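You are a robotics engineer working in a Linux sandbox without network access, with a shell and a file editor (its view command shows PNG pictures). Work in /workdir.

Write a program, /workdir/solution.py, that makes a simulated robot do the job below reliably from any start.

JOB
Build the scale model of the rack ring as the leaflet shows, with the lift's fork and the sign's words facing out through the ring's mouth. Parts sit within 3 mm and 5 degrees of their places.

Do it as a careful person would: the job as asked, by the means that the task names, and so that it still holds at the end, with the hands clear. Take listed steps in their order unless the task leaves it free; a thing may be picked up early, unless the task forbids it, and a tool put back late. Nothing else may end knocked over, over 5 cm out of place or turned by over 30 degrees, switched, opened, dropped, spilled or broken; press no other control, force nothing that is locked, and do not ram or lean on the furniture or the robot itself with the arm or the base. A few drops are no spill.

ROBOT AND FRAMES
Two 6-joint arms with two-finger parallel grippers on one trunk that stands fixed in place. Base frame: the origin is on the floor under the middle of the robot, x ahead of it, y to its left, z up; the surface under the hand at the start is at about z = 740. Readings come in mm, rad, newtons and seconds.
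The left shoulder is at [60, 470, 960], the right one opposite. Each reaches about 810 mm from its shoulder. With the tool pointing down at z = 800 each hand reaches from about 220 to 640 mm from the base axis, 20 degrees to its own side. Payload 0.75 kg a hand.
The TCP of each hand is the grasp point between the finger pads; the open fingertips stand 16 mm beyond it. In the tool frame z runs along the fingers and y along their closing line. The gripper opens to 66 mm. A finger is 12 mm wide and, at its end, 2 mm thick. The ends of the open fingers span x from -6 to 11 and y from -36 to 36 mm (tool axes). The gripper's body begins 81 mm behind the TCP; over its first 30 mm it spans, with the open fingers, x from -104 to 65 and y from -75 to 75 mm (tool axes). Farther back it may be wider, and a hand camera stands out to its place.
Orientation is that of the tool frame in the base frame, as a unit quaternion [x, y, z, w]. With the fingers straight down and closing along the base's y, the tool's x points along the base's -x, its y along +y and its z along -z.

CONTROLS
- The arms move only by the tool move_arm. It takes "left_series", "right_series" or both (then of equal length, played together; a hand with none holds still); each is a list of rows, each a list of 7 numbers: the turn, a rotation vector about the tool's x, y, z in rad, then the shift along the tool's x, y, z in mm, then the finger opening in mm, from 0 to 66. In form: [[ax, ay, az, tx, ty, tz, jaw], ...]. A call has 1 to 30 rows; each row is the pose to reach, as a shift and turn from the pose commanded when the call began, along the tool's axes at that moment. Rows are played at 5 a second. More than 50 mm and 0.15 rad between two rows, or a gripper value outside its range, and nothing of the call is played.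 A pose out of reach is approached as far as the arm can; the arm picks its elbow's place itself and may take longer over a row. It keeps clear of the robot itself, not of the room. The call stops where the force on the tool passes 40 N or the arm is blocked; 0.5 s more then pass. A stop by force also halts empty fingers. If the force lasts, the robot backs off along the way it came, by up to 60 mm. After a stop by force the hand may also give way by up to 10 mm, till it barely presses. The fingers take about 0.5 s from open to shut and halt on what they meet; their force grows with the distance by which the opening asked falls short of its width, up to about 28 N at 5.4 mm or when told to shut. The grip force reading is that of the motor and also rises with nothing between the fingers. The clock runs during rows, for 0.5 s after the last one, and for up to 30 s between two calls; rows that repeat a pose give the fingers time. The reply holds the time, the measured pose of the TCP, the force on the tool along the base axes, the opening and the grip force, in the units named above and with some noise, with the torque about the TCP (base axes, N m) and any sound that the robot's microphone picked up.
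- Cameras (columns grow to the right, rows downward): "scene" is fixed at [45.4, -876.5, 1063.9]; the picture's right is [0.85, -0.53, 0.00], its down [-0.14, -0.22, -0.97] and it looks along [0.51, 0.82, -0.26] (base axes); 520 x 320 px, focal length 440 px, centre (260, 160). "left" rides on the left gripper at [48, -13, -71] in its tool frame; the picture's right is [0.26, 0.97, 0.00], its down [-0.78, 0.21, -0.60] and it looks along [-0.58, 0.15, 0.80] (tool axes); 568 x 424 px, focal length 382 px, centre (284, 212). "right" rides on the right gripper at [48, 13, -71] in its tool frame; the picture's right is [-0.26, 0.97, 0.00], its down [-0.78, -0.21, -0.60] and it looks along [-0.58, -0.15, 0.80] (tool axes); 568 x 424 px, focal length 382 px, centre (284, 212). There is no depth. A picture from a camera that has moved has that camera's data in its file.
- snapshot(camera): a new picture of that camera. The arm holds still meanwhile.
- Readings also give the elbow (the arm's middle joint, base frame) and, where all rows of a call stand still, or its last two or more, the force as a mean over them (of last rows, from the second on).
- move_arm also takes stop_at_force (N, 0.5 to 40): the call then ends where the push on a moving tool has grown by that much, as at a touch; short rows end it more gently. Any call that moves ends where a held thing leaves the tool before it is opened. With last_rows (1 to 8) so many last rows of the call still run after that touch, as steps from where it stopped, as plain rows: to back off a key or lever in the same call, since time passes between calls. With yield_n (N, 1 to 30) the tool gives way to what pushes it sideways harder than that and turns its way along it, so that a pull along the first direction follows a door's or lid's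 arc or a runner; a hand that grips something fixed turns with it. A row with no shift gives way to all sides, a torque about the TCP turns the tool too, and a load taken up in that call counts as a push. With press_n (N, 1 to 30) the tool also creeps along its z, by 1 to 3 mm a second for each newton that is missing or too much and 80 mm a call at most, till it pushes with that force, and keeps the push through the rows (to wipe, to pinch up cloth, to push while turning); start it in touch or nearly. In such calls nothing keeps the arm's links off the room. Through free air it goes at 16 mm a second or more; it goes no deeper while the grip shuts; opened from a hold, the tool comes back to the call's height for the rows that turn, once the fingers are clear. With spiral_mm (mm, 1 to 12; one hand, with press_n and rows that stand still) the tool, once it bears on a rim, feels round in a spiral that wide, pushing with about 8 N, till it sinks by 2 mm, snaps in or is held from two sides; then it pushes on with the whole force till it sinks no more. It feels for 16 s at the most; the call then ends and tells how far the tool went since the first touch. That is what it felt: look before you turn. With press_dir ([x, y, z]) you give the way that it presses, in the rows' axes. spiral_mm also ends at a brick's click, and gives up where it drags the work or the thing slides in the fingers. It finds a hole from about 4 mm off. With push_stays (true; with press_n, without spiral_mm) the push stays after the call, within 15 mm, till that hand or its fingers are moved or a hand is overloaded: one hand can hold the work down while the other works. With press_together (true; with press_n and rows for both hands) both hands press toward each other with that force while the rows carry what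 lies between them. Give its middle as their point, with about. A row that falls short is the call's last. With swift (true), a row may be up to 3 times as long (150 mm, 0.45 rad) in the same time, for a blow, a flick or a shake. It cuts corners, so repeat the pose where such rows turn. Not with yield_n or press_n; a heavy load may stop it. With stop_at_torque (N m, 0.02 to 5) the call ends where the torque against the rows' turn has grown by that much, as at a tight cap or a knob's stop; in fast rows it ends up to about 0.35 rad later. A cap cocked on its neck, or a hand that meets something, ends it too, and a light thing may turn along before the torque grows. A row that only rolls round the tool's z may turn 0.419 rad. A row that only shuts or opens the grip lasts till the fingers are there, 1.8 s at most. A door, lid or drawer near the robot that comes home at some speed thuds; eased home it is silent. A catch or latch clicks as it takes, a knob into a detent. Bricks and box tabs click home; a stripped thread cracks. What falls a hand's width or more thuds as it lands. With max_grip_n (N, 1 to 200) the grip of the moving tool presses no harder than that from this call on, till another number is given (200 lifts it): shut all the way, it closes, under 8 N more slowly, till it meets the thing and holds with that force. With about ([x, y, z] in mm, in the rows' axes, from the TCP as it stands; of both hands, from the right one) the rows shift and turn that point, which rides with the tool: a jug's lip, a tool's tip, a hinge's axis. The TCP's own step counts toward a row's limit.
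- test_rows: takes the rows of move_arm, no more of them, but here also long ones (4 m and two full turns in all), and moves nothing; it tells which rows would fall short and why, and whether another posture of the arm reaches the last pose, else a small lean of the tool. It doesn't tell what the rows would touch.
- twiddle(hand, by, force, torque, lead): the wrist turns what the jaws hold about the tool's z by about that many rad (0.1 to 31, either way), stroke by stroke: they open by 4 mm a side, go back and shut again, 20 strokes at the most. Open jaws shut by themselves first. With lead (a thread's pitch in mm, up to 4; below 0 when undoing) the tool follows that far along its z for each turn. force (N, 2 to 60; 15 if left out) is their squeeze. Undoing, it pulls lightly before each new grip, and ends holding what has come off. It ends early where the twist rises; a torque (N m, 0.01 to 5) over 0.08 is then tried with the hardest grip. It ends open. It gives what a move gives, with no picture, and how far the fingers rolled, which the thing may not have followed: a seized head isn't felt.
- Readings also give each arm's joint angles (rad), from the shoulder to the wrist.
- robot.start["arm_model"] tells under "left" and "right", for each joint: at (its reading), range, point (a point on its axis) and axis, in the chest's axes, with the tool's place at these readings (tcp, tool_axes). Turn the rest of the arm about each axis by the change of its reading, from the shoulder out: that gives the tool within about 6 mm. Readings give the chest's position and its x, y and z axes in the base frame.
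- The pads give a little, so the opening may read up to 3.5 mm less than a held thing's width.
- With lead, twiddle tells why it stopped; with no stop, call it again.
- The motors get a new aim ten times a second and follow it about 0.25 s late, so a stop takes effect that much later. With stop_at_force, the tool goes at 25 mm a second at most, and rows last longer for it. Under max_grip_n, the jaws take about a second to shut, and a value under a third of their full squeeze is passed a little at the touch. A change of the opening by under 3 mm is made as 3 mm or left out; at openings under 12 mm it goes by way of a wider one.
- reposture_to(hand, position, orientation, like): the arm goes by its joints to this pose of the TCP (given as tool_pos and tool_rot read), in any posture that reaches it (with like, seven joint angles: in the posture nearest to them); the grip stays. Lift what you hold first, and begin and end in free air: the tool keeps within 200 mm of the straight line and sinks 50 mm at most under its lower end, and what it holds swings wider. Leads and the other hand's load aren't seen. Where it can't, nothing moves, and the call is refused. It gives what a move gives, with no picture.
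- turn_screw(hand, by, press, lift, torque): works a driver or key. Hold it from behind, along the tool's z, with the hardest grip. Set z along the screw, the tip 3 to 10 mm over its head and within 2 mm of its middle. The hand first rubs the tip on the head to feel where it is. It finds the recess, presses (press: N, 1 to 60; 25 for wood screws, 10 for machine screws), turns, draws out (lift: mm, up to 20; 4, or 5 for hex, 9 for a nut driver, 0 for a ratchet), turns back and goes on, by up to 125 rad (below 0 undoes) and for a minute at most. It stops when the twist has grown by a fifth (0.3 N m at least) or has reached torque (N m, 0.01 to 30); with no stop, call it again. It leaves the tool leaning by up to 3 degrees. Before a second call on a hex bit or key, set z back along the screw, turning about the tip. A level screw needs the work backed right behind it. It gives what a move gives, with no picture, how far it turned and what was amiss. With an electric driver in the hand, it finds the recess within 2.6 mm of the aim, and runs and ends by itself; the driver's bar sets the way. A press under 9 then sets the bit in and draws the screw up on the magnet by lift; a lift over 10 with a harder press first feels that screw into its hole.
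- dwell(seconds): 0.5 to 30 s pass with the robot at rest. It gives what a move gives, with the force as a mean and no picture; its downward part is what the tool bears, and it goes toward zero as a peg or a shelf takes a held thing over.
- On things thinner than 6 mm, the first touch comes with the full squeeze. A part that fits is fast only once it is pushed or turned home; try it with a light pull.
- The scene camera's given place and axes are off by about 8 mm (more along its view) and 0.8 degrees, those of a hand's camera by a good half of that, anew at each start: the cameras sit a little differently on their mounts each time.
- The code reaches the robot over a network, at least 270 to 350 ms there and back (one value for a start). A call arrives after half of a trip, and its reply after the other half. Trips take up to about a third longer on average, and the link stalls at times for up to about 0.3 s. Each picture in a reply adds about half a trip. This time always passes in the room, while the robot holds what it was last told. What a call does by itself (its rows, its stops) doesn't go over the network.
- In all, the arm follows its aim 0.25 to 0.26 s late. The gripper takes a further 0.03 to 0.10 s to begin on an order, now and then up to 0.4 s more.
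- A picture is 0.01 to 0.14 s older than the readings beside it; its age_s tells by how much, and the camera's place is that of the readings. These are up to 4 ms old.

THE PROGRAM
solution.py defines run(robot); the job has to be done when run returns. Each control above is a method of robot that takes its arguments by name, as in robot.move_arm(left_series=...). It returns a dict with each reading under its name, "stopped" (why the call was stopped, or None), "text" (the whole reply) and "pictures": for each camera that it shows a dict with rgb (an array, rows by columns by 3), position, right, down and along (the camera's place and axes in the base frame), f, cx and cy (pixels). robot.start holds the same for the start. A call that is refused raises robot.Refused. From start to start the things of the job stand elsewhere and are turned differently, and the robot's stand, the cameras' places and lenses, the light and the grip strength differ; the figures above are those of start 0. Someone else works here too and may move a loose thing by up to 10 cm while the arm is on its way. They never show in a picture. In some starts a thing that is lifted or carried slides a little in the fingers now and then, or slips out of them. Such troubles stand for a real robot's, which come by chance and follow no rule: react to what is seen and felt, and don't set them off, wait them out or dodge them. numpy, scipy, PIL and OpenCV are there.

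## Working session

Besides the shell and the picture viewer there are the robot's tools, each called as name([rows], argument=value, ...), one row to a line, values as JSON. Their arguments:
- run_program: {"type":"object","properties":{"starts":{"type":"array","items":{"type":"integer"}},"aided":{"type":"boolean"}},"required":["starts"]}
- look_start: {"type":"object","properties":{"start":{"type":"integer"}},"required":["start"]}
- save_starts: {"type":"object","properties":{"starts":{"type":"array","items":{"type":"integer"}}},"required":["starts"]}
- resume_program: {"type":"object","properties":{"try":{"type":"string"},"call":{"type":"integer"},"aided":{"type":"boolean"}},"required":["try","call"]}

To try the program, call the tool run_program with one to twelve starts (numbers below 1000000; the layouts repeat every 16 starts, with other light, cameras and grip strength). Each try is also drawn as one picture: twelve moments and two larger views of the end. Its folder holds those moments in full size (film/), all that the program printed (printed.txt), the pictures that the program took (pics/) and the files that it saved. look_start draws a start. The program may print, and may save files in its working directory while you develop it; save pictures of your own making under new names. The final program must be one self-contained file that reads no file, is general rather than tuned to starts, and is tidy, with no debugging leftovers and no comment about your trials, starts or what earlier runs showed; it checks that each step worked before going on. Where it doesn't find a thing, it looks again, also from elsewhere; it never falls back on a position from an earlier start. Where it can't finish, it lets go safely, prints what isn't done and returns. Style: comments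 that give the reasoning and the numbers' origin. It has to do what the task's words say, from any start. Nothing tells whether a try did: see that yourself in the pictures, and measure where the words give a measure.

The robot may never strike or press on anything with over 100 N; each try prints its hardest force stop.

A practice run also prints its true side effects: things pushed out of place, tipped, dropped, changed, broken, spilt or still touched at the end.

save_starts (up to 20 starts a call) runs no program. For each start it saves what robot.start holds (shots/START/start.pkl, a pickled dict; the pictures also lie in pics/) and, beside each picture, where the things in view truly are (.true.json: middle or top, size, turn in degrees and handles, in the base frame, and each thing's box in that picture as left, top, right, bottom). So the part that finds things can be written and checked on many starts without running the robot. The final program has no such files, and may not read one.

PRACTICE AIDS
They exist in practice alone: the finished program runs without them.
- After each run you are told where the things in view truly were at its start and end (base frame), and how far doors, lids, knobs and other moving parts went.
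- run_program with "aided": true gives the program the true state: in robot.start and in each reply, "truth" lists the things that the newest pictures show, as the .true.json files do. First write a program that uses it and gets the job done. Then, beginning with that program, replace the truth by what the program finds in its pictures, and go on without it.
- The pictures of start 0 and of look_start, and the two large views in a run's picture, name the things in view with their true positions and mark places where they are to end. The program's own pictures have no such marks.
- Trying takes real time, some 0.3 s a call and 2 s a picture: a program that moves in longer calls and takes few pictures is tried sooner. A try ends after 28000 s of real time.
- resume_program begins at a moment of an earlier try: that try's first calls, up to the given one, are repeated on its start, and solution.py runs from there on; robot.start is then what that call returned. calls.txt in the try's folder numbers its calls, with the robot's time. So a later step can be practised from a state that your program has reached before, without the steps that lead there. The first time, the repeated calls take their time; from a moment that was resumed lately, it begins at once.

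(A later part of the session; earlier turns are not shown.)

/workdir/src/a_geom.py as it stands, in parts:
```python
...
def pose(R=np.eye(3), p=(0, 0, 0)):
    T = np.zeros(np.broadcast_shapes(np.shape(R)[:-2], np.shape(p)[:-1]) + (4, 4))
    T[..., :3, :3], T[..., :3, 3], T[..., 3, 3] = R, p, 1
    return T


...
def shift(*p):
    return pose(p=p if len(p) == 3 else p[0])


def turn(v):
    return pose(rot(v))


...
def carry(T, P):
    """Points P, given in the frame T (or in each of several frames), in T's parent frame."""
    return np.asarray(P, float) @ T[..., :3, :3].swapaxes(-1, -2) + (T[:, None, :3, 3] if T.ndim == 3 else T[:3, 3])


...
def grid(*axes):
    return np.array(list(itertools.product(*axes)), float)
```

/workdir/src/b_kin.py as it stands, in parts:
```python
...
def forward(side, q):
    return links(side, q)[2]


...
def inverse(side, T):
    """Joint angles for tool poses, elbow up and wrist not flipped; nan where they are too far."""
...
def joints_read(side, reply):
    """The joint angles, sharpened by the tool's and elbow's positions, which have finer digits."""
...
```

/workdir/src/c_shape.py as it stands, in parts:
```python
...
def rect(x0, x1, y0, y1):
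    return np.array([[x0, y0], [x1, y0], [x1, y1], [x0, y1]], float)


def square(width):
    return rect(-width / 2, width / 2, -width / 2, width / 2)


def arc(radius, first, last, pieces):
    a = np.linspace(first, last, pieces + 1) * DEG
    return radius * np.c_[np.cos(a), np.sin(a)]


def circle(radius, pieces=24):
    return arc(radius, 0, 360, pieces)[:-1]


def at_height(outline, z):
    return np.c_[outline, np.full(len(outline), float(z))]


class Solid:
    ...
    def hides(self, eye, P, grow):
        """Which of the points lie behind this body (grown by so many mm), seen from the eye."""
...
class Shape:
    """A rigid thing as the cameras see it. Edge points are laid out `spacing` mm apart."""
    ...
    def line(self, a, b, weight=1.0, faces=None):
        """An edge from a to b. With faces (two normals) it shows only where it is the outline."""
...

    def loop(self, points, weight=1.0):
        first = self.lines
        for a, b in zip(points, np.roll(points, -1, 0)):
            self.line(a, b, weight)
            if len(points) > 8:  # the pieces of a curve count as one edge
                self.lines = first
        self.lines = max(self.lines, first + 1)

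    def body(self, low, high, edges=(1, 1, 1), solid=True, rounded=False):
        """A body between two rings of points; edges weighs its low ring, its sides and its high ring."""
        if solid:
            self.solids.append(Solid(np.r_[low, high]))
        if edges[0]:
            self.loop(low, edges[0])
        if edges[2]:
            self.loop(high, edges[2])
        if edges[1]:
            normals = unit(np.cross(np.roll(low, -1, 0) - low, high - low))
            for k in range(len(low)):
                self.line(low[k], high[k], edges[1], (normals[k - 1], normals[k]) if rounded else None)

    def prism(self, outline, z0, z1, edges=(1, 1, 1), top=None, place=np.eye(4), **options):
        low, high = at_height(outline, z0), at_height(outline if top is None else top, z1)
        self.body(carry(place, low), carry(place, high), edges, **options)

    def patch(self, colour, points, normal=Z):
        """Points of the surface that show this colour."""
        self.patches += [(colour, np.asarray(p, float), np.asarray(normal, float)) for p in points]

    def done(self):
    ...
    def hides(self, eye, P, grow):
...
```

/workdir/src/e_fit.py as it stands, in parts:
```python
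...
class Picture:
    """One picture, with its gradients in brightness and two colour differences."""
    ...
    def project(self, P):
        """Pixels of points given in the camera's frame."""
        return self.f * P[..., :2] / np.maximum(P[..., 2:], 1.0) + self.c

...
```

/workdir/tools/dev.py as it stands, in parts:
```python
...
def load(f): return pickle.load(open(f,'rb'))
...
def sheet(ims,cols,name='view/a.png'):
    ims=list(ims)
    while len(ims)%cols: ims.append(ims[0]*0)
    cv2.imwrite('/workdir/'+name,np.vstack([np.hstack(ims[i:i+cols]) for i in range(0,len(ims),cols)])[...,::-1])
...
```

View /workdir/view/a.png

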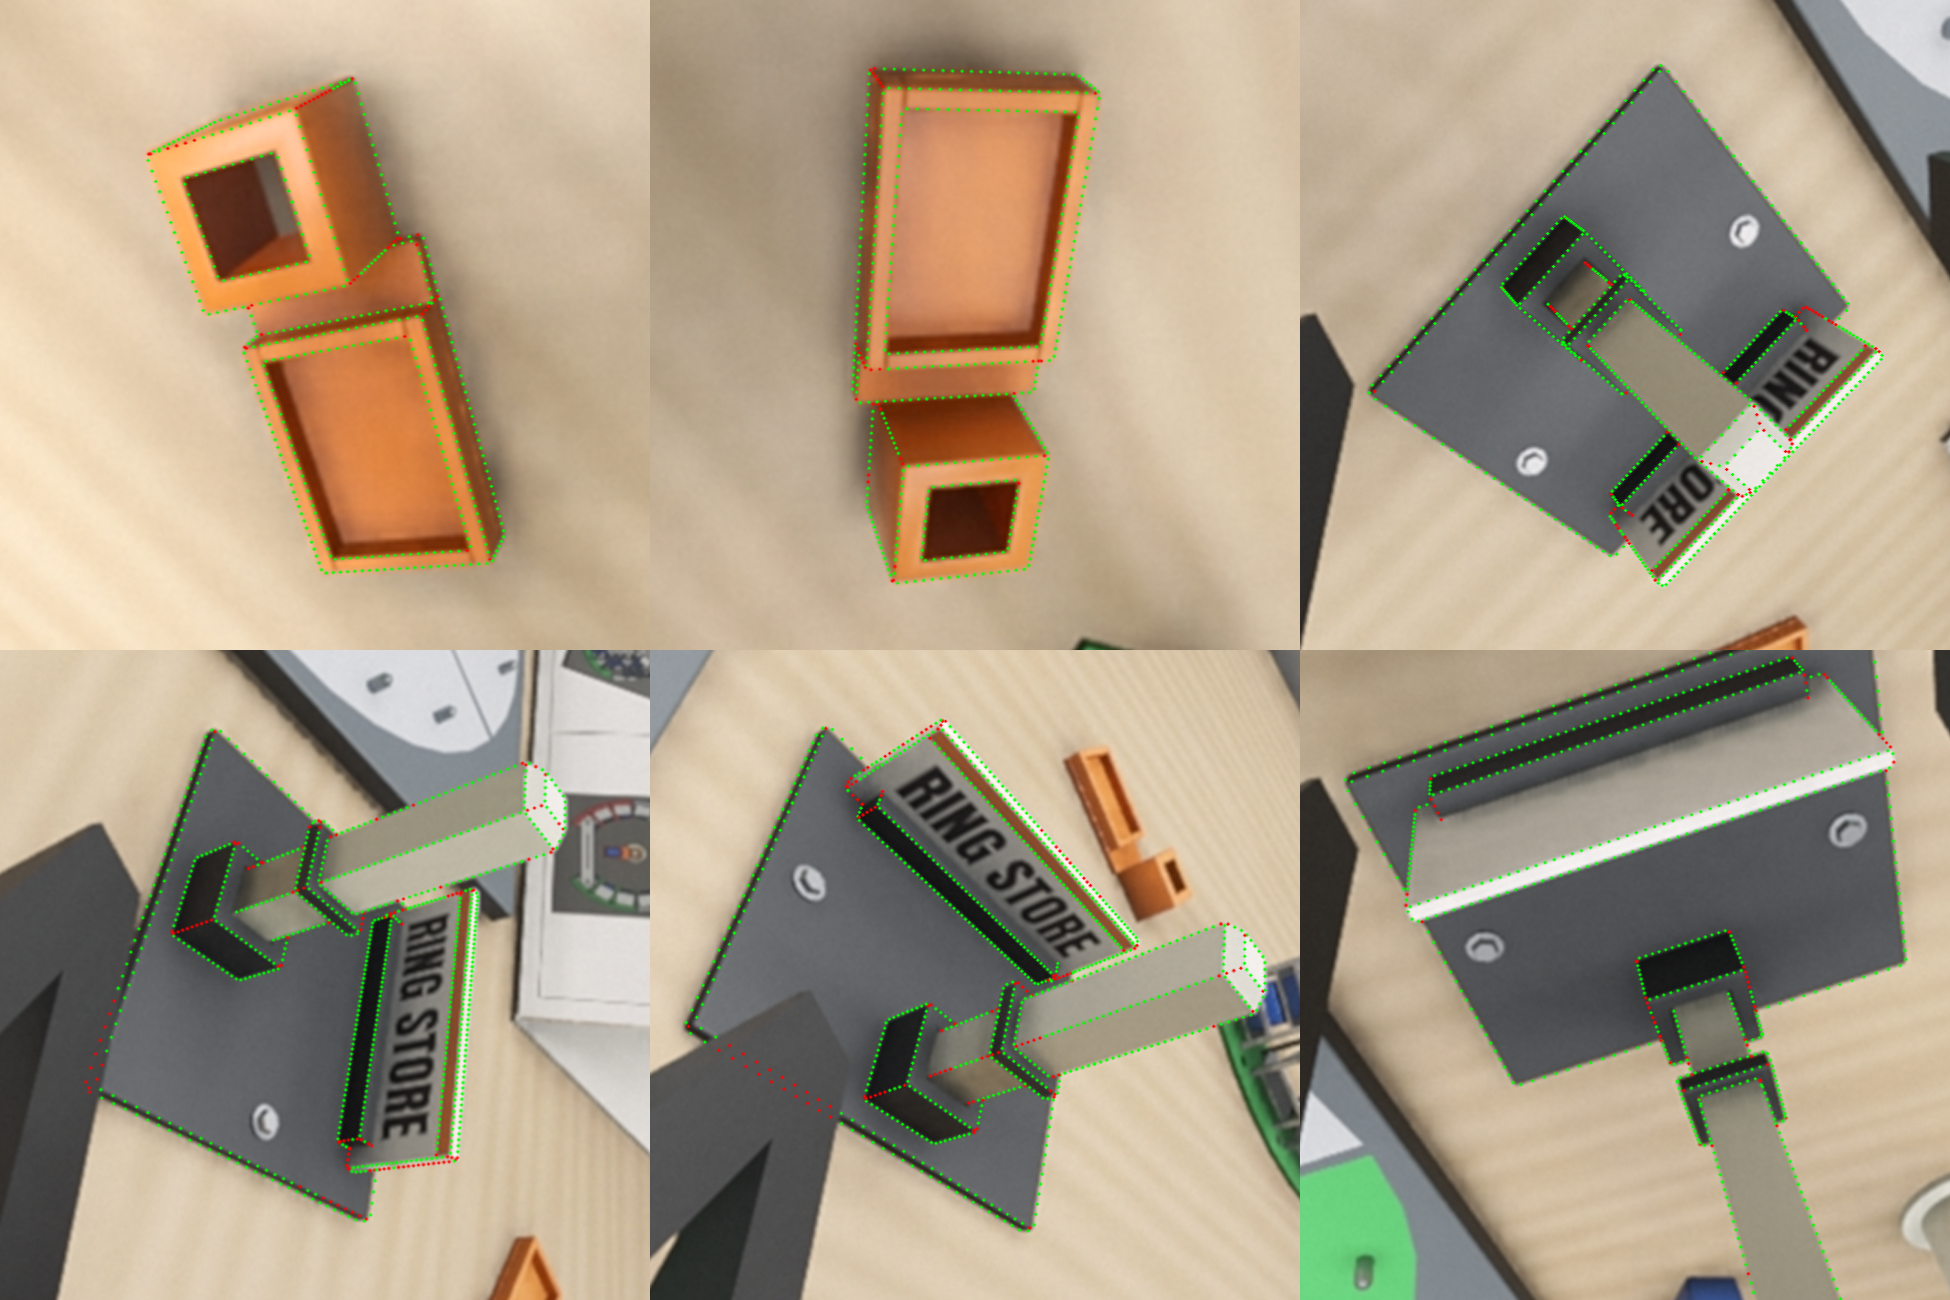

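```bash
cd /workdir; cat > src/d_parts.py <<'E'
# ======================================================================================
# The kit. Outer sizes are nominal, details are measured from close-up pictures (to about 0.1 mm).
# Each part's origin is the middle of its underside. The ring's mouth is the board's -y.
# ======================================================================================

DECK = 12.0  # the board's top above the table
FIELDS = {"green": -30, "right": 30, "back": 90, "left": 150, "red": 210}  # degrees round the stud
PEG_RADIUS, PIN_RADIUS = 119.45, 105.2  # of the circles that pegs and top pins stand on
RACK_RADIUS, RACK_HEIGHT = 100.7, 108.0  # ring's centre to a section's origin; top of its caps
BAYS, BAY_IN, BAY_OUT = (-20, 0, 20), 93.0, 117.4
SOCKET_DEPTH, COLLAR_TOP, SLEEVE_AT, TRAY_AT, TRAY_FLOOR, SLOT_DEPTH = 14.0, 38.0, 22.1, -14.0, 3.0, 6.0
HOLDER_PLATE, HOLDER_SIGN_AT = 4.0, 62.0


def board_shape():
    s = Shape(4.0)
    s.prism(square(280), 2, DECK, (0.2, 0.3, 1))
    for name, a in FIELDS.items():
        outer, inner = (at_height(arc(r, a - 29.06, a + 29.06, 8), DECK) for r in (132.45, 80.07))
        s.curve(outer)
        s.curve(inner)
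        s.line(outer[0], inner[0])
        s.line(outer[-1], inner[-1])
        if name in ("red", "green"):
            s.patch(name, at_height(arc(100, a - 22, a + 22, 5), DECK))
    s.spacing = 1.5
    for a in FIELDS.values():
        for at in arc(PEG_RADIUS, a - 10, a + 10, 1):
            s.prism(at + circle(2.42, 12), DECK, DECK + 6, (0.5, 0.5, 0), rounded=True)
    s.prism(square(11.8), DECK, DECK + 5.3, (1, 0.5, 0.5))
    s.prism(square(11.8), DECK + 5.3, DECK + 7.05, (0, 0, 1), top=square(10.3))
    return s.done()


def bay_frame(angle):
    """A frame at the ring's centre, seen from a rack section, whose y runs through this bay."""
    return shift(0, -RACK_RADIUS, 0) @ turn(Z * angle * DEG)


def rack_shape(colour, pin_bay=None):
    s = Shape(2.0)
    outer, inner = (arc(r, 90 - 29.35, 90 + 29.35, 6) - [0, RACK_RADIUS] for r in (128.4, 84.0))
    for k in (0, 2, 4):
        s.prism(np.r_[outer[k:k + 3], inner[k:k + 3:2]], 0, 2.8, (0, 0, 0))
    for z, weight in ((2.8, 1), (0, 0.3)):
        s.curve(at_height(outer, z), weight)
        s.curve(at_height(inner, z), weight)
        for k in (0, -1):
            s.line(np.r_[outer[k], z], np.r_[inner[k], z], weight)
    for at in arc(PEG_RADIUS, 80, 100, 1) - [0, RACK_RADIUS]:
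        s.loop(at_height(at + circle(2.8, 12), 2.8), 0.5)
    for a in BAYS:
        s.prism(rect(-15.25, 15.25, BAY_IN, BAY_OUT), 2.8, RACK_HEIGHT, (0, 0.4, 1), place=bay_frame(a))
        s.prism(rect(-10, 10, BAY_IN - 8, BAY_IN), 8, 103, (0, 0, 0), place=bay_frame(a))  # bins jut out here
        s.patch("pale", carry(bay_frame(a), grid((-9, 9), (99, 111), [RACK_HEIGHT])))
    if pin_bay:
        s.spacing, at = 1.2, bay_frame(pin_bay) @ shift(0, PIN_RADIUS, 0)
        s.prism(circle(1.88, 12), RACK_HEIGHT, RACK_HEIGHT + 10, (1, 1, 0), place=at, rounded=True)
    rim = np.r_[arc(123.5, 64, 74, 2), arc(123.5, 86, 94, 2), arc(123.5, 106, 116, 2), arc(88, 65, 115, 6)]
    s.patch(colour, at_height(rim - [0, RACK_RADIUS], 2.8))
    return s.done()


def pedestal_shape():
    s = Shape(1.2)
    s.prism(circle(21), 0, 2.8, (0.3, 0, 1))
    s.prism(circle(14.9), 2.8, 26.1, (0.3, 1, 1), rounded=True)
    s.loop(at_height(square(12.25), 26.1))
    s.patch("pale", at_height(circle(11.5, 8), 26.1))
    return s.done()


def mast_shape():
    s = Shape(1.2)
    s.prism(square(8.2), 0, 3, (0.5, 0.5, 0.5), top=square(12.2))
    s.prism(square(12.2), 3, 34.5, (0, 1, 0))
    s.prism(square(18.05), 34.5, 37.8, (1, 0.5, 1))
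    s.prism(square(12.2), 37.8, 85, (0.5, 1, 1))
    s.prism(square(12.2), 85, 88, (0, 0.3, 0.7), top=square(8.2))
    return s.done()


def fork_shape():
    s = Shape(1.2)
    s.prism(square(19.8) + [0, SLEEVE_AT], 0, 18, (0.6, 1, 1))
    s.loop(at_height(square(12.5) + [0, SLEEVE_AT], 18))
    s.prism(rect(-13, 13, 4, 12.1), 0, 2.8, (0.5, 0, 1))
    s.prism(rect(-13, 13, -32, 4), 0, 7.55, (0.6, 0.6, 1))
    s.loop(at_height(rect(-10.75, 10.75, -29.75, 1.75), 7.55))
    s.patch("orange", grid((-5, 5), (-22, -14, -6), [7.6]))
    return s.done()


def bin_shape():
    s = Shape(1.2)
    s.prism(rect(-8.5, 8.5, -13.6, 13.6), 0, 16.4, top=rect(-9.95, 9.95, -15, 15), rounded=True)
    s.loop(at_height(rect(-8.4, 8.4, -13.45, 13.45), 16.4), 0.5)
    s.patch("blue", grid((-5, 5), (-9, 0, 9), [16.5]))
    return s.done()


def beam_shape():
    s = Shape(2.0)
    s.prism(rect(-75.5, 75.5, -11.05, 11.05), 0, 8.9, (0.6, 0.6, 1))
    s.loop(at_height(rect(-40.85, 40.85, -1.87, 1.87), 8.9))
    s.spacing = 1.0
    for x in (-67.55, 67.55):
        s.loop(at_height(circle(2.78, 12) + [x, 0], 8.9))
    s.patch("pale", grid((-55, -25, 25, 55), (-6.5, 6.5), [8.9]))
    return s.done()


def sign_shape():
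    """The words are on the -y face, under an orange stripe."""
    s = Shape(1.5)
    s.prism(rect(-40, 40, -1.6, 1.6), 0, 31.8)
    s.line([-40, -1.61, 27.7], [40, -1.61, 27.7])
    s.patch("orange", grid(np.linspace(-35, 35, 8), [-1.61], [29.8]), -Y)
    return s.done()


def holder_shape():
    """The screwed-down plate that holds the mast (at its origin) and the sign."""
    s = Shape(3.0)
    s.prism(rect(-49.9, 49.9, -16.8, 73), 0, HOLDER_PLATE, (0.3, 0, 1))
    s.prism(square(21.7), HOLDER_PLATE, 17.6)
    s.prism(rect(-34.7, 34.7, -6.75, 6.75) + [0, HOLDER_SIGN_AT], HOLDER_PLATE, 11.2, (0.5, 0.5, 0.5))
    s.patch("dark", grid((-30, 30), (-8, 12, 42), [HOLDER_PLATE]))
    return s.done()


def leaflet_shape():
    """A card that leans back at 60 degrees on a folded foot."""
    s = Shape(8.0)
    side = np.array([[-96.5, 0], [96.5, 0], [56.5, 265]])
    s.body(*(np.c_[[x] * 3, side] for x in (-210, 210)), (0, 0, 0))
    s.loop(np.array([[-210, *side[0]], [210, *side[0]], [210, *side[2]], [-210, *side[2]]]))
    return s.done()


# ======================================================================================
# The hand, in the tool's frame: outer sizes from the task, the rest measured from pictures
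# ======================================================================================

PINCH = np.array([3.5, 0, 11.0])  # middle of the patch where the fingertips bear on a thing


def finger_shape(sign):
    """The finger on the side of that sign, as it stands with the jaws shut."""
    def ring(z, x0, x1, y0, y1):
        return at_height(rect(x0, x1, y0, y1) * [1, sign], z)

    s = Shape(1.5)
    tip, middle = ring(14.85, -1.17, 8.84, -0.05, 1.58), ring(-30, -17.0, 17.3, 4.96, 22.98)
    middle[0, 1] = 4.35 * sign
    s.body(tip, middle, (0, 0, 0))
    for a, b, weight in ((tip[0], tip[1], 1), (tip[0], middle[0], 1), (tip[1], middle[1], 0.5), (tip[2], middle[2], 1)):
        s.line(a, b, weight)
    s.body(middle, ring(-60, -27.5, 23, 7.5, 31), (0, 0, 0))
    s.body(ring(-60, -27.5, 23, 7.5, 31), ring(-81, -20, 20, 7.5, 28), (0, 0, 0))
    knuckle = circle(10.5, 12) + [17, -47]
    s.body(*(np.c_[knuckle[:, 0], [y * sign] * 12, knuckle[:, 1]] for y in (6.3, 31)), (0, 0, 0))
    return s.done()


def palm_shape(side):
    s = Shape(50.0)
    s.prism(rect(-22, 22, -75, 75), -111, -81)
    s.prism(rect(-28, 28, -28, 28), -215, -111)
    s.prism(rect(-112, -55, -35, 35), -155, -102)
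    s.prism(square(24) + [55, 15 * SENSE[side]], -94, -72)
    return s.done()


def hand_balls(side, jaw):
    """The hand as balls (x, y, z, radius), for keeping clear of things."""
    finger = [(x, y, z, r) for z, y, r, xs in (
        (13.6, 1, 1.6, (0.3, 3.8, 7.3)), (10, 2.2, 2.3, (-0.6, 3.5, 7.6)), (5, 3.6, 3.3, (-1.5, 3, 7.5)),
        (-1, 5.4, 4.5, (-2.5, 2.5, 7.5)), (-8, 7.5, 6, (-4, 2, 8)), (-17, 10, 8, (-6, 1, 8)),
        (-28, 13.5, 10.5, (-8, 0, 8)), (-43, 18, 13, (-11, 2, 16)), (-57, 19, 14, (-15, 0, 14)),
        (-73, 18, 14, (-10, 10))) for x in xs]
    finger = np.array(finger) + [0, jaw / 2, 0, 0]
    rail = grid((-9, 9), np.linspace(-63, 63, 7), [-96], [18])
    rest = [(55, 15 * SENSE[side], -82, 18), (34, 9 * SENSE[side], -96, 12), (-45, 0, -125, 18)]
    return np.vstack([finger, finger * [1, -1, 1, 1], rail, rest, grid((-72, -95), (-15, 15), [-128], [30]),
                      grid([0], [0], (-130, -165, -200), [40])])


FINGERS = {sign: finger_shape(sign) for sign in (1, -1)}
PALMS = {side: palm_shape(side) for side in SHOULDER}


E
python - <<'E'
s=open('/workdir/src/c_shape.py').read()
old=s[s.index('    def loop(self'):s.index('    def body(self')]
new='''    def curve(self, points, weight=1.0):
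        """A row of short lines that count as one edge."""
        first = self.lines
        for a, b in zip(points, points[1:]):
            self.lines = first
            self.line(a, b, weight)

    def loop(self, points, weight=1.0):
        closed = np.r_[points, points[:1]]
        if len(points) > 8:
            self.curve(closed, weight)
        else:
            for a, b in zip(closed, closed[1:]):
                self.line(a, b, weight)

'''
open('/workdir/src/c_shape.py','w').write(s.replace(old,new))
E
cat > tools/chk_hand.py <<'E'
exec(open('/workdir/tools/dev.py').read())
M0={'left':pose(rot(np.array([-31.19,-24.02,72.45])*DEG),(48.05,-12.8,-70.9)),'right':pose(rot(np.array([-25.71,-33.41,100.87])*DEG),(48.05,12.8,-70.9))}
ML=turn(Z*-0.84*DEG)@load('data/mount6_left.pkl'); MR=load('data/mount6_right.pkl')
dl=np.array([-0.68,0.06,-0.23,0.99,1.71,-0.84])*DEG; dr=np.array([1.81,0.31,-0.3,-4.23,-0.26,0])*DEG
def wire(im,pic,M,sh,c,sc):
    for so in sh.solids:
        uv=pic.project(carry(M,so.corners)); h=cv2.convexHull((uv*sc).astype(np.int32)); cv2.polylines(im,[h],True,c,1)
ims=[]
for f in sorted(glob.glob('runs/005_start6/v_r00[357]*.pkl')):
    d=load(f); p=Picture(d); own=[load(g) for g in sorted(glob.glob('runs/005_start6/v_l03[246]*.pkl'))][len(ims)]
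    ql=joints_read('left',own['read']); qr=inverse('right',p.given@inv(M0['right']))
    C=forward('right',qr+dr)@MR; T=forward('left',ql+dl); M=inv(C)@T
    im=cv2.resize((255*(p.rgb/255.)**0.55).astype(np.uint8),None,fx=2,fy=2,interpolation=cv2.INTER_CUBIC)
    wire(im,p,M,PALMS['left'],(255,0,0),2)
    for sg in(1,-1): wire(im,p,M@shift(0,sg*33,0),FINGERS[sg],(0,255,0),2)
    ims.append(im[:600,380:1000])
d=load(glob.glob('runs/006_start6/v_l*_jaw25.pkl')[0]); d2=load(glob.glob('runs/006_start6/v_l*_jaw8.pkl')[0])
for d,j in((d,25),(d2,8)):
    p=Picture(d); im=(255*(p.rgb/255.)**0.55).astype(np.uint8); uv=grid(range(0,568,4),range(0,424,4)); P=carry(ML,np.c_[(uv-p.c)/p.f,np.ones(len(uv))]*200)
    hid=np.any([FINGERS[sg].hides(ML[:3,3]-[0,sg*j/2,0],P-[0,sg*j/2,0],0.5) for sg in(1,-1)],0)
    for u in uv[hid].astype(int): im[u[1],u[0]]=(255,0,0)
    ims.append(np.pad(im,((0,176),(0,52),(0,0))))
sheet(ims,3)
E
python tools/chk_hand.py
```

```text
(no output)
```

View /workdir/view/a.png

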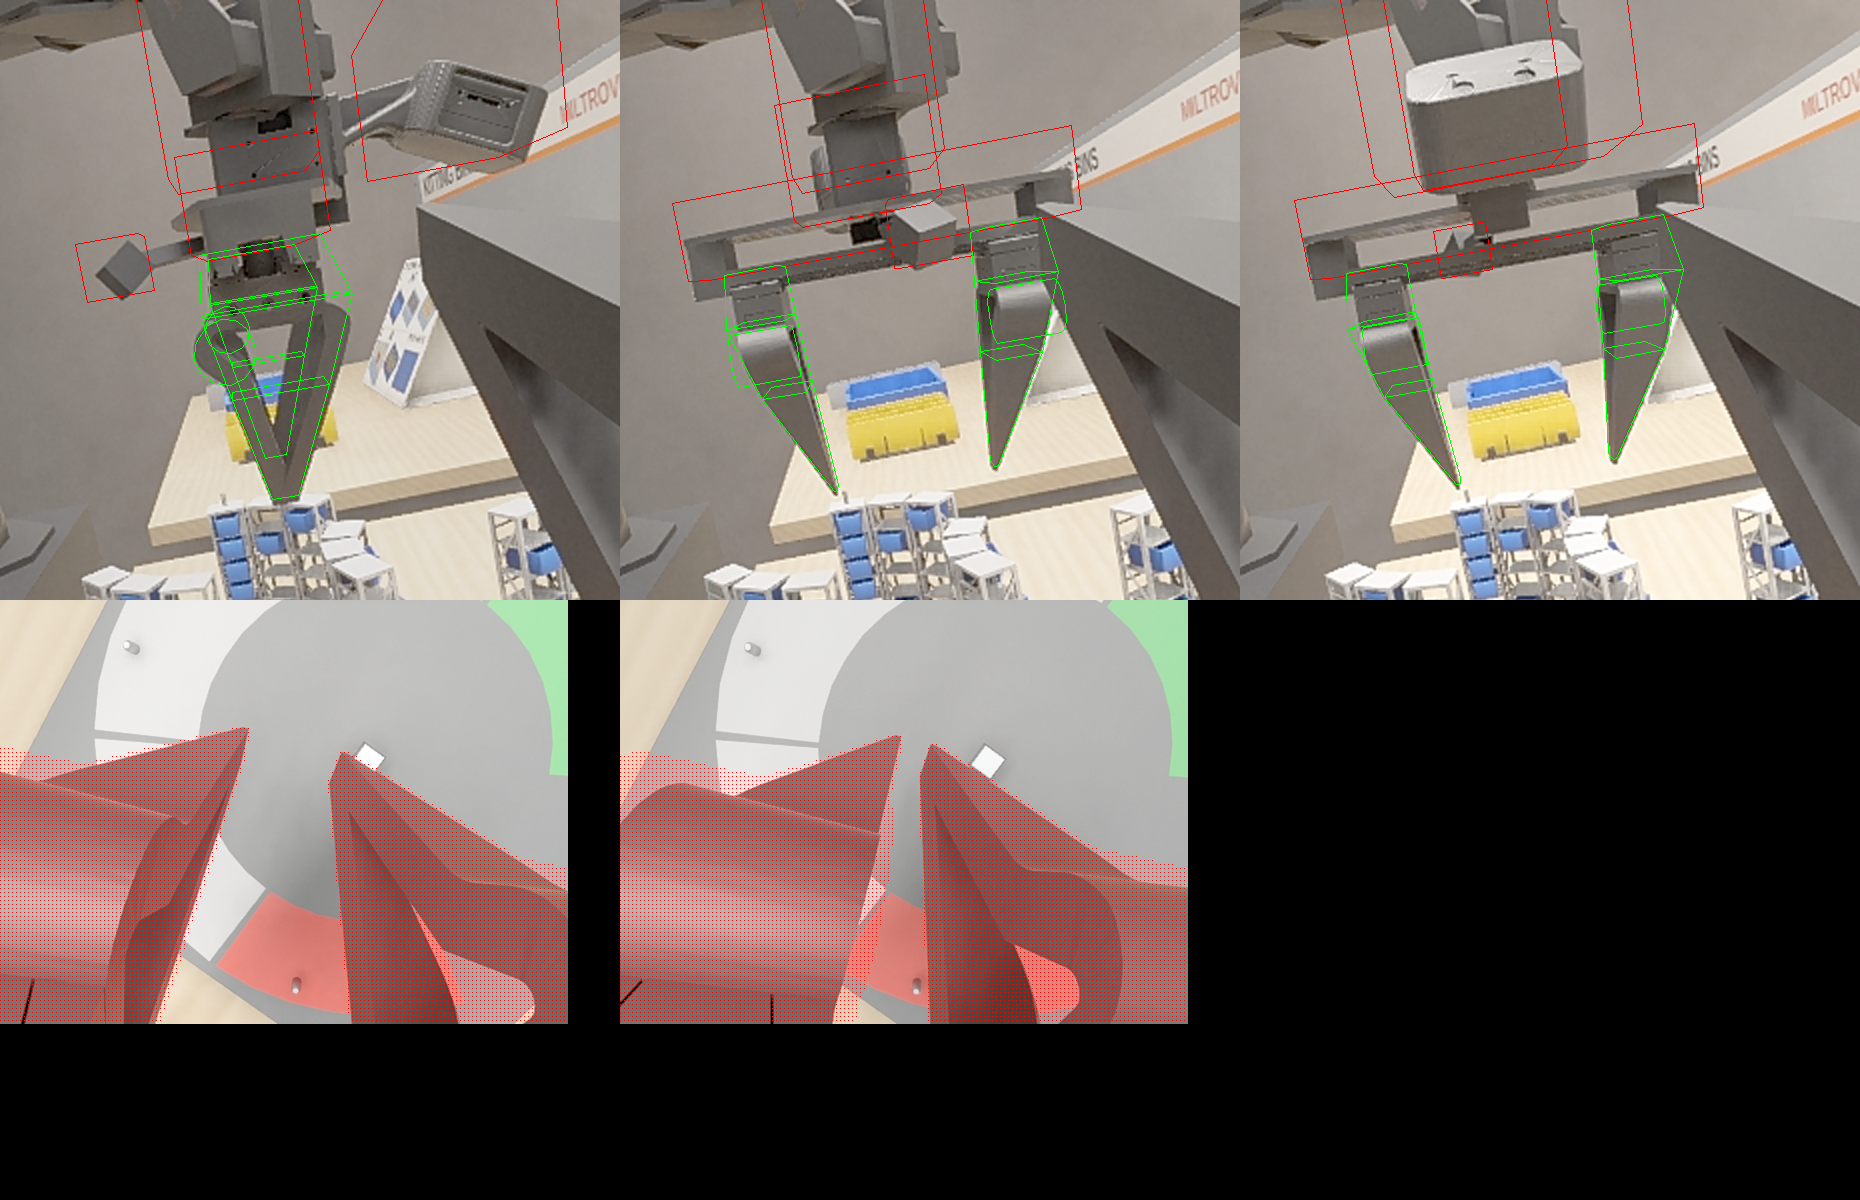

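```bash
cd /workdir; python - <<'E'
s=open('/workdir/src/d_parts.py').read()
s=s.replace("ring(-60, -27.5, 23, 7.5, 31)","ring(-60, -27.5, 21, 7.8, 28)").replace("circle(10.5, 12) + [17, -47]","circle(10, 12) + [16.7, -48]").replace("for y in (6.3, 31))","for y in (7.2, 28))")
s=s.replace("rect(-22, 22, -75, 75), -111, -81","rect(-24, 24, -75, 75), -101, -76").replace("rect(-28, 28, -28, 28), -215, -111","rect(-28, 28, -25, 25), -215, -101").replace("rect(-112, -55, -35, 35), -155, -102","rect(-105, -40, -23, 23), -135, -102").replace("square(24) + [55, 15 * SENSE[side]], -94, -72","square(20) + [54, 15 * SENSE[side]], -90, -70")
s=s.replace("np.linspace(-63, 63, 7), [-96], [18])","np.linspace(-63, 63, 7), [-90], [18])").replace("(55, 15 * SENSE[side], -82, 18), (34, 9 * SENSE[side], -96, 12), (-45, 0, -125, 18)","(54, 15 * SENSE[side], -80, 15), (34, 9 * SENSE[side], -86, 10), (-42, 0, -118, 18)").replace("grid((-72, -95), (-15, 15), [-128], [30])","grid((-66, -88), (-9, 9), [-118], [22])").replace("(-43, 18, 13, (-11, 2, 16)), (-57, 19, 14, (-15, 0, 14))","(-43, 17, 12, (-11, 2, 16)), (-57, 18, 13, (-16, 0, 14))").replace("(-130, -165, -200), [40]","(-130, -165, -200), [38]")
open('/workdir/src/d_parts.py','w').write(s)
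E
python - <<'E'
import json,glob
for s in range(16):
    th={}
    for f in glob.glob(f'/workdir/shots/{s}/pics/*.true.json'):
        for t in json.load(open(f))['things']: th[(t['name'],tuple(t['centre']))]=t
    short=lambda n:n.replace('model ','').replace(' section','').replace(' footed rack','').replace('lift ','').replace('tie ','')
    print(s,len(th),' '.join(f"{short(t['name'])}({t['centre'][0]:.0f},{t['centre'][1]:.0f},{t['yaw']:.0f})" for t in sorted(th.values(),key=lambda t:t['name']) if t['name']!='model sign'))
E
```

```text
0 13 green(610,-384,82) leaflet(732,82,-89) bin(373,-389,45) board(454,-16,-177) fork(655,-236,-9) mast(507,-230,-90) pedestal(506,-443,34) beam(353,-275,-161) rack(359,260,-23) rack(545,402,-11) rack(508,233,-138) red(361,467,-127)
1 12 green(661,-394,167) bin(670,-150,164) board(483,-40,-90) fork(381,-249,141) mast(557,-280,-90) pedestal(476,-268,25) beam(400,-421,-34) rack(382,197,159) rack(524,181,-86) rack(668,302,103) red(460,390,104)
2 12 green(646,-343,5) bin(500,-147,2) board(517,50,-96) fork(750,-246,121) mast(557,-180,-90) pedestal(404,-461,-64) beam(385,-315,89) rack(371,437,74) rack(486,306,-61) rack(664,321,-175) red(535,527,-122)
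3 12 green(572,-316,-76) bin(584,-183,-95) board(434,97,-92) fork(401,-241,30) mast(457,-130,-90) pedestal(296,-383,-138) beam(298,-249,67) rack(289,332,-95) rack(300,523,90) rack(565,383,-26) red(427,435,72)
4 12 green(574,-486,-31) bin(302,-402,-11) board(432,-91,-84) fork(580,-370,43) mast(457,-330,-90) pedestal(272,-334,11) beam(453,-522,-70) rack(291,316,28) rack(408,160,-95) rack(561,129,-20) red(574,293,-20)
5 13 green(541,-521,126) leaflet(723,-164,-93) bin(251,-296,-179) board(380,-64,-9) fork(284,-369,-136) mast(457,-280,-90) pedestal(327,-290,-150) beam(330,-567,11) rack(279,293,147) rack(392,161,-174) rack(642,150,94) red(434,270,145)
6 12 green(600,-355,149) bin(580,-157,84) board(416,24,-94) fork(328,-447,146) mast(457,-230,-90) pedestal(354,-180,-91) beam(430,-383,116) rack(275,298,146) rack(412,287,90) rack(559,307,8) red(365,425,-22)
7 12 green(680,-369,104) bin(391,-344,-162) board(544,36,-91) fork(373,-236,162) mast(557,-180,-90) pedestal(578,-309,-11) beam(485,-415,121) rack(419,308,144) rack(591,279,160) rack(590,439,-119) red(402,559,94)
8 12 green(564,-516,2) bin(484,-275,-5) board(487,-18,-92) fork(383,-385,-76) mast(557,-230,-90) pedestal(540,-376,26) beam(674,-447,93) rack(397,240,-106) rack(546,252,-110) rack(735,231,-93) red(545,445,-159)
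9 13 green(573,-426,59) leaflet(705,24,-92) bin(311,-198,-121) board(443,-12,-90) fork(608,-295,145) mast(457,-230,-90) pedestal(320,-291,176) beam(367,-445,71) rack(269,215,133) rack(387,261,-93) rack(534,312,-72) red(324,468,-155)
10 12 green(674,-399,44) bin(462,-281,-153) board(510,-50,-90) fork(390,-250,-130) mast(557,-280,-90) pedestal(353,-330,113) beam(439,-461,78) rack(342,188,-31) rack(603,372,-84) rack(537,224,-154) red(394,338,-94)
11 13 green(474,-411,-96) leaflet(708,-85,-90) bin(296,-255,-154) board(439,6,-85) fork(651,-395,-150) mast(457,-230,-90) pedestal(375,-191,155) beam(332,-461,-41) rack(291,262,-93) rack(329,414,-13) rack(443,275,-2) red(620,352,61)
12 12 green(704,-437,-106) bin(429,-346,125) board(481,-101,-96) fork(565,-447,-160) mast(557,-330,-90) pedestal(352,-317,64) beam(558,-539,-9) rack(379,168,-67) rack(496,162,-88) rack(640,167,93) red(482,314,138)
13 12 green(640,-381,-35) bin(264,-94,177) board(453,-14,-95) fork(362,-205,111) mast(507,-230,-90) pedestal(446,-289,169) beam(374,-419,-88) rack(302,361,68) rack(416,271,-97) rack(557,229,22) red(436,440,-163)
14 12 green(663,-535,-14) bin(493,-315,3) board(522,-103,-93) fork(723,-445,-2) mast(557,-330,-90) pedestal(357,-353,-57) beam(487,-552,-89) rack(399,131,120) rack(520,159,-107) rack(652,232,-90) red(531,318,-155)
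15 13 green(463,-420,95) leaflet(761,-37,-110) bin(434,-117,65) board(435,97,-89) fork(298,-133,-144) mast(507,-130,-90) pedestal(461,-218,29) beam(370,-150,85) rack(429,349,-19) rack(334,507,-112) rack(585,330,-174) red(485,559,-50)
```

```bash
cd /workdir; python - <<'E'
exec(open('/workdir/tools/dev.py').read())
ims=[]
for s in range(16):
    d=load(f'shots/{s}/start.pkl'); im=np.array(d['pictures']['scene']['rgb'],np.uint8); im=(255*(im/255.)**0.8).astype(np.uint8); cv2.putText(im,str(s),(5,20),0,0.7,(255,0,255),2); ims.append(im)
sheet(ims,4)
E
```

```text
(no output)
```

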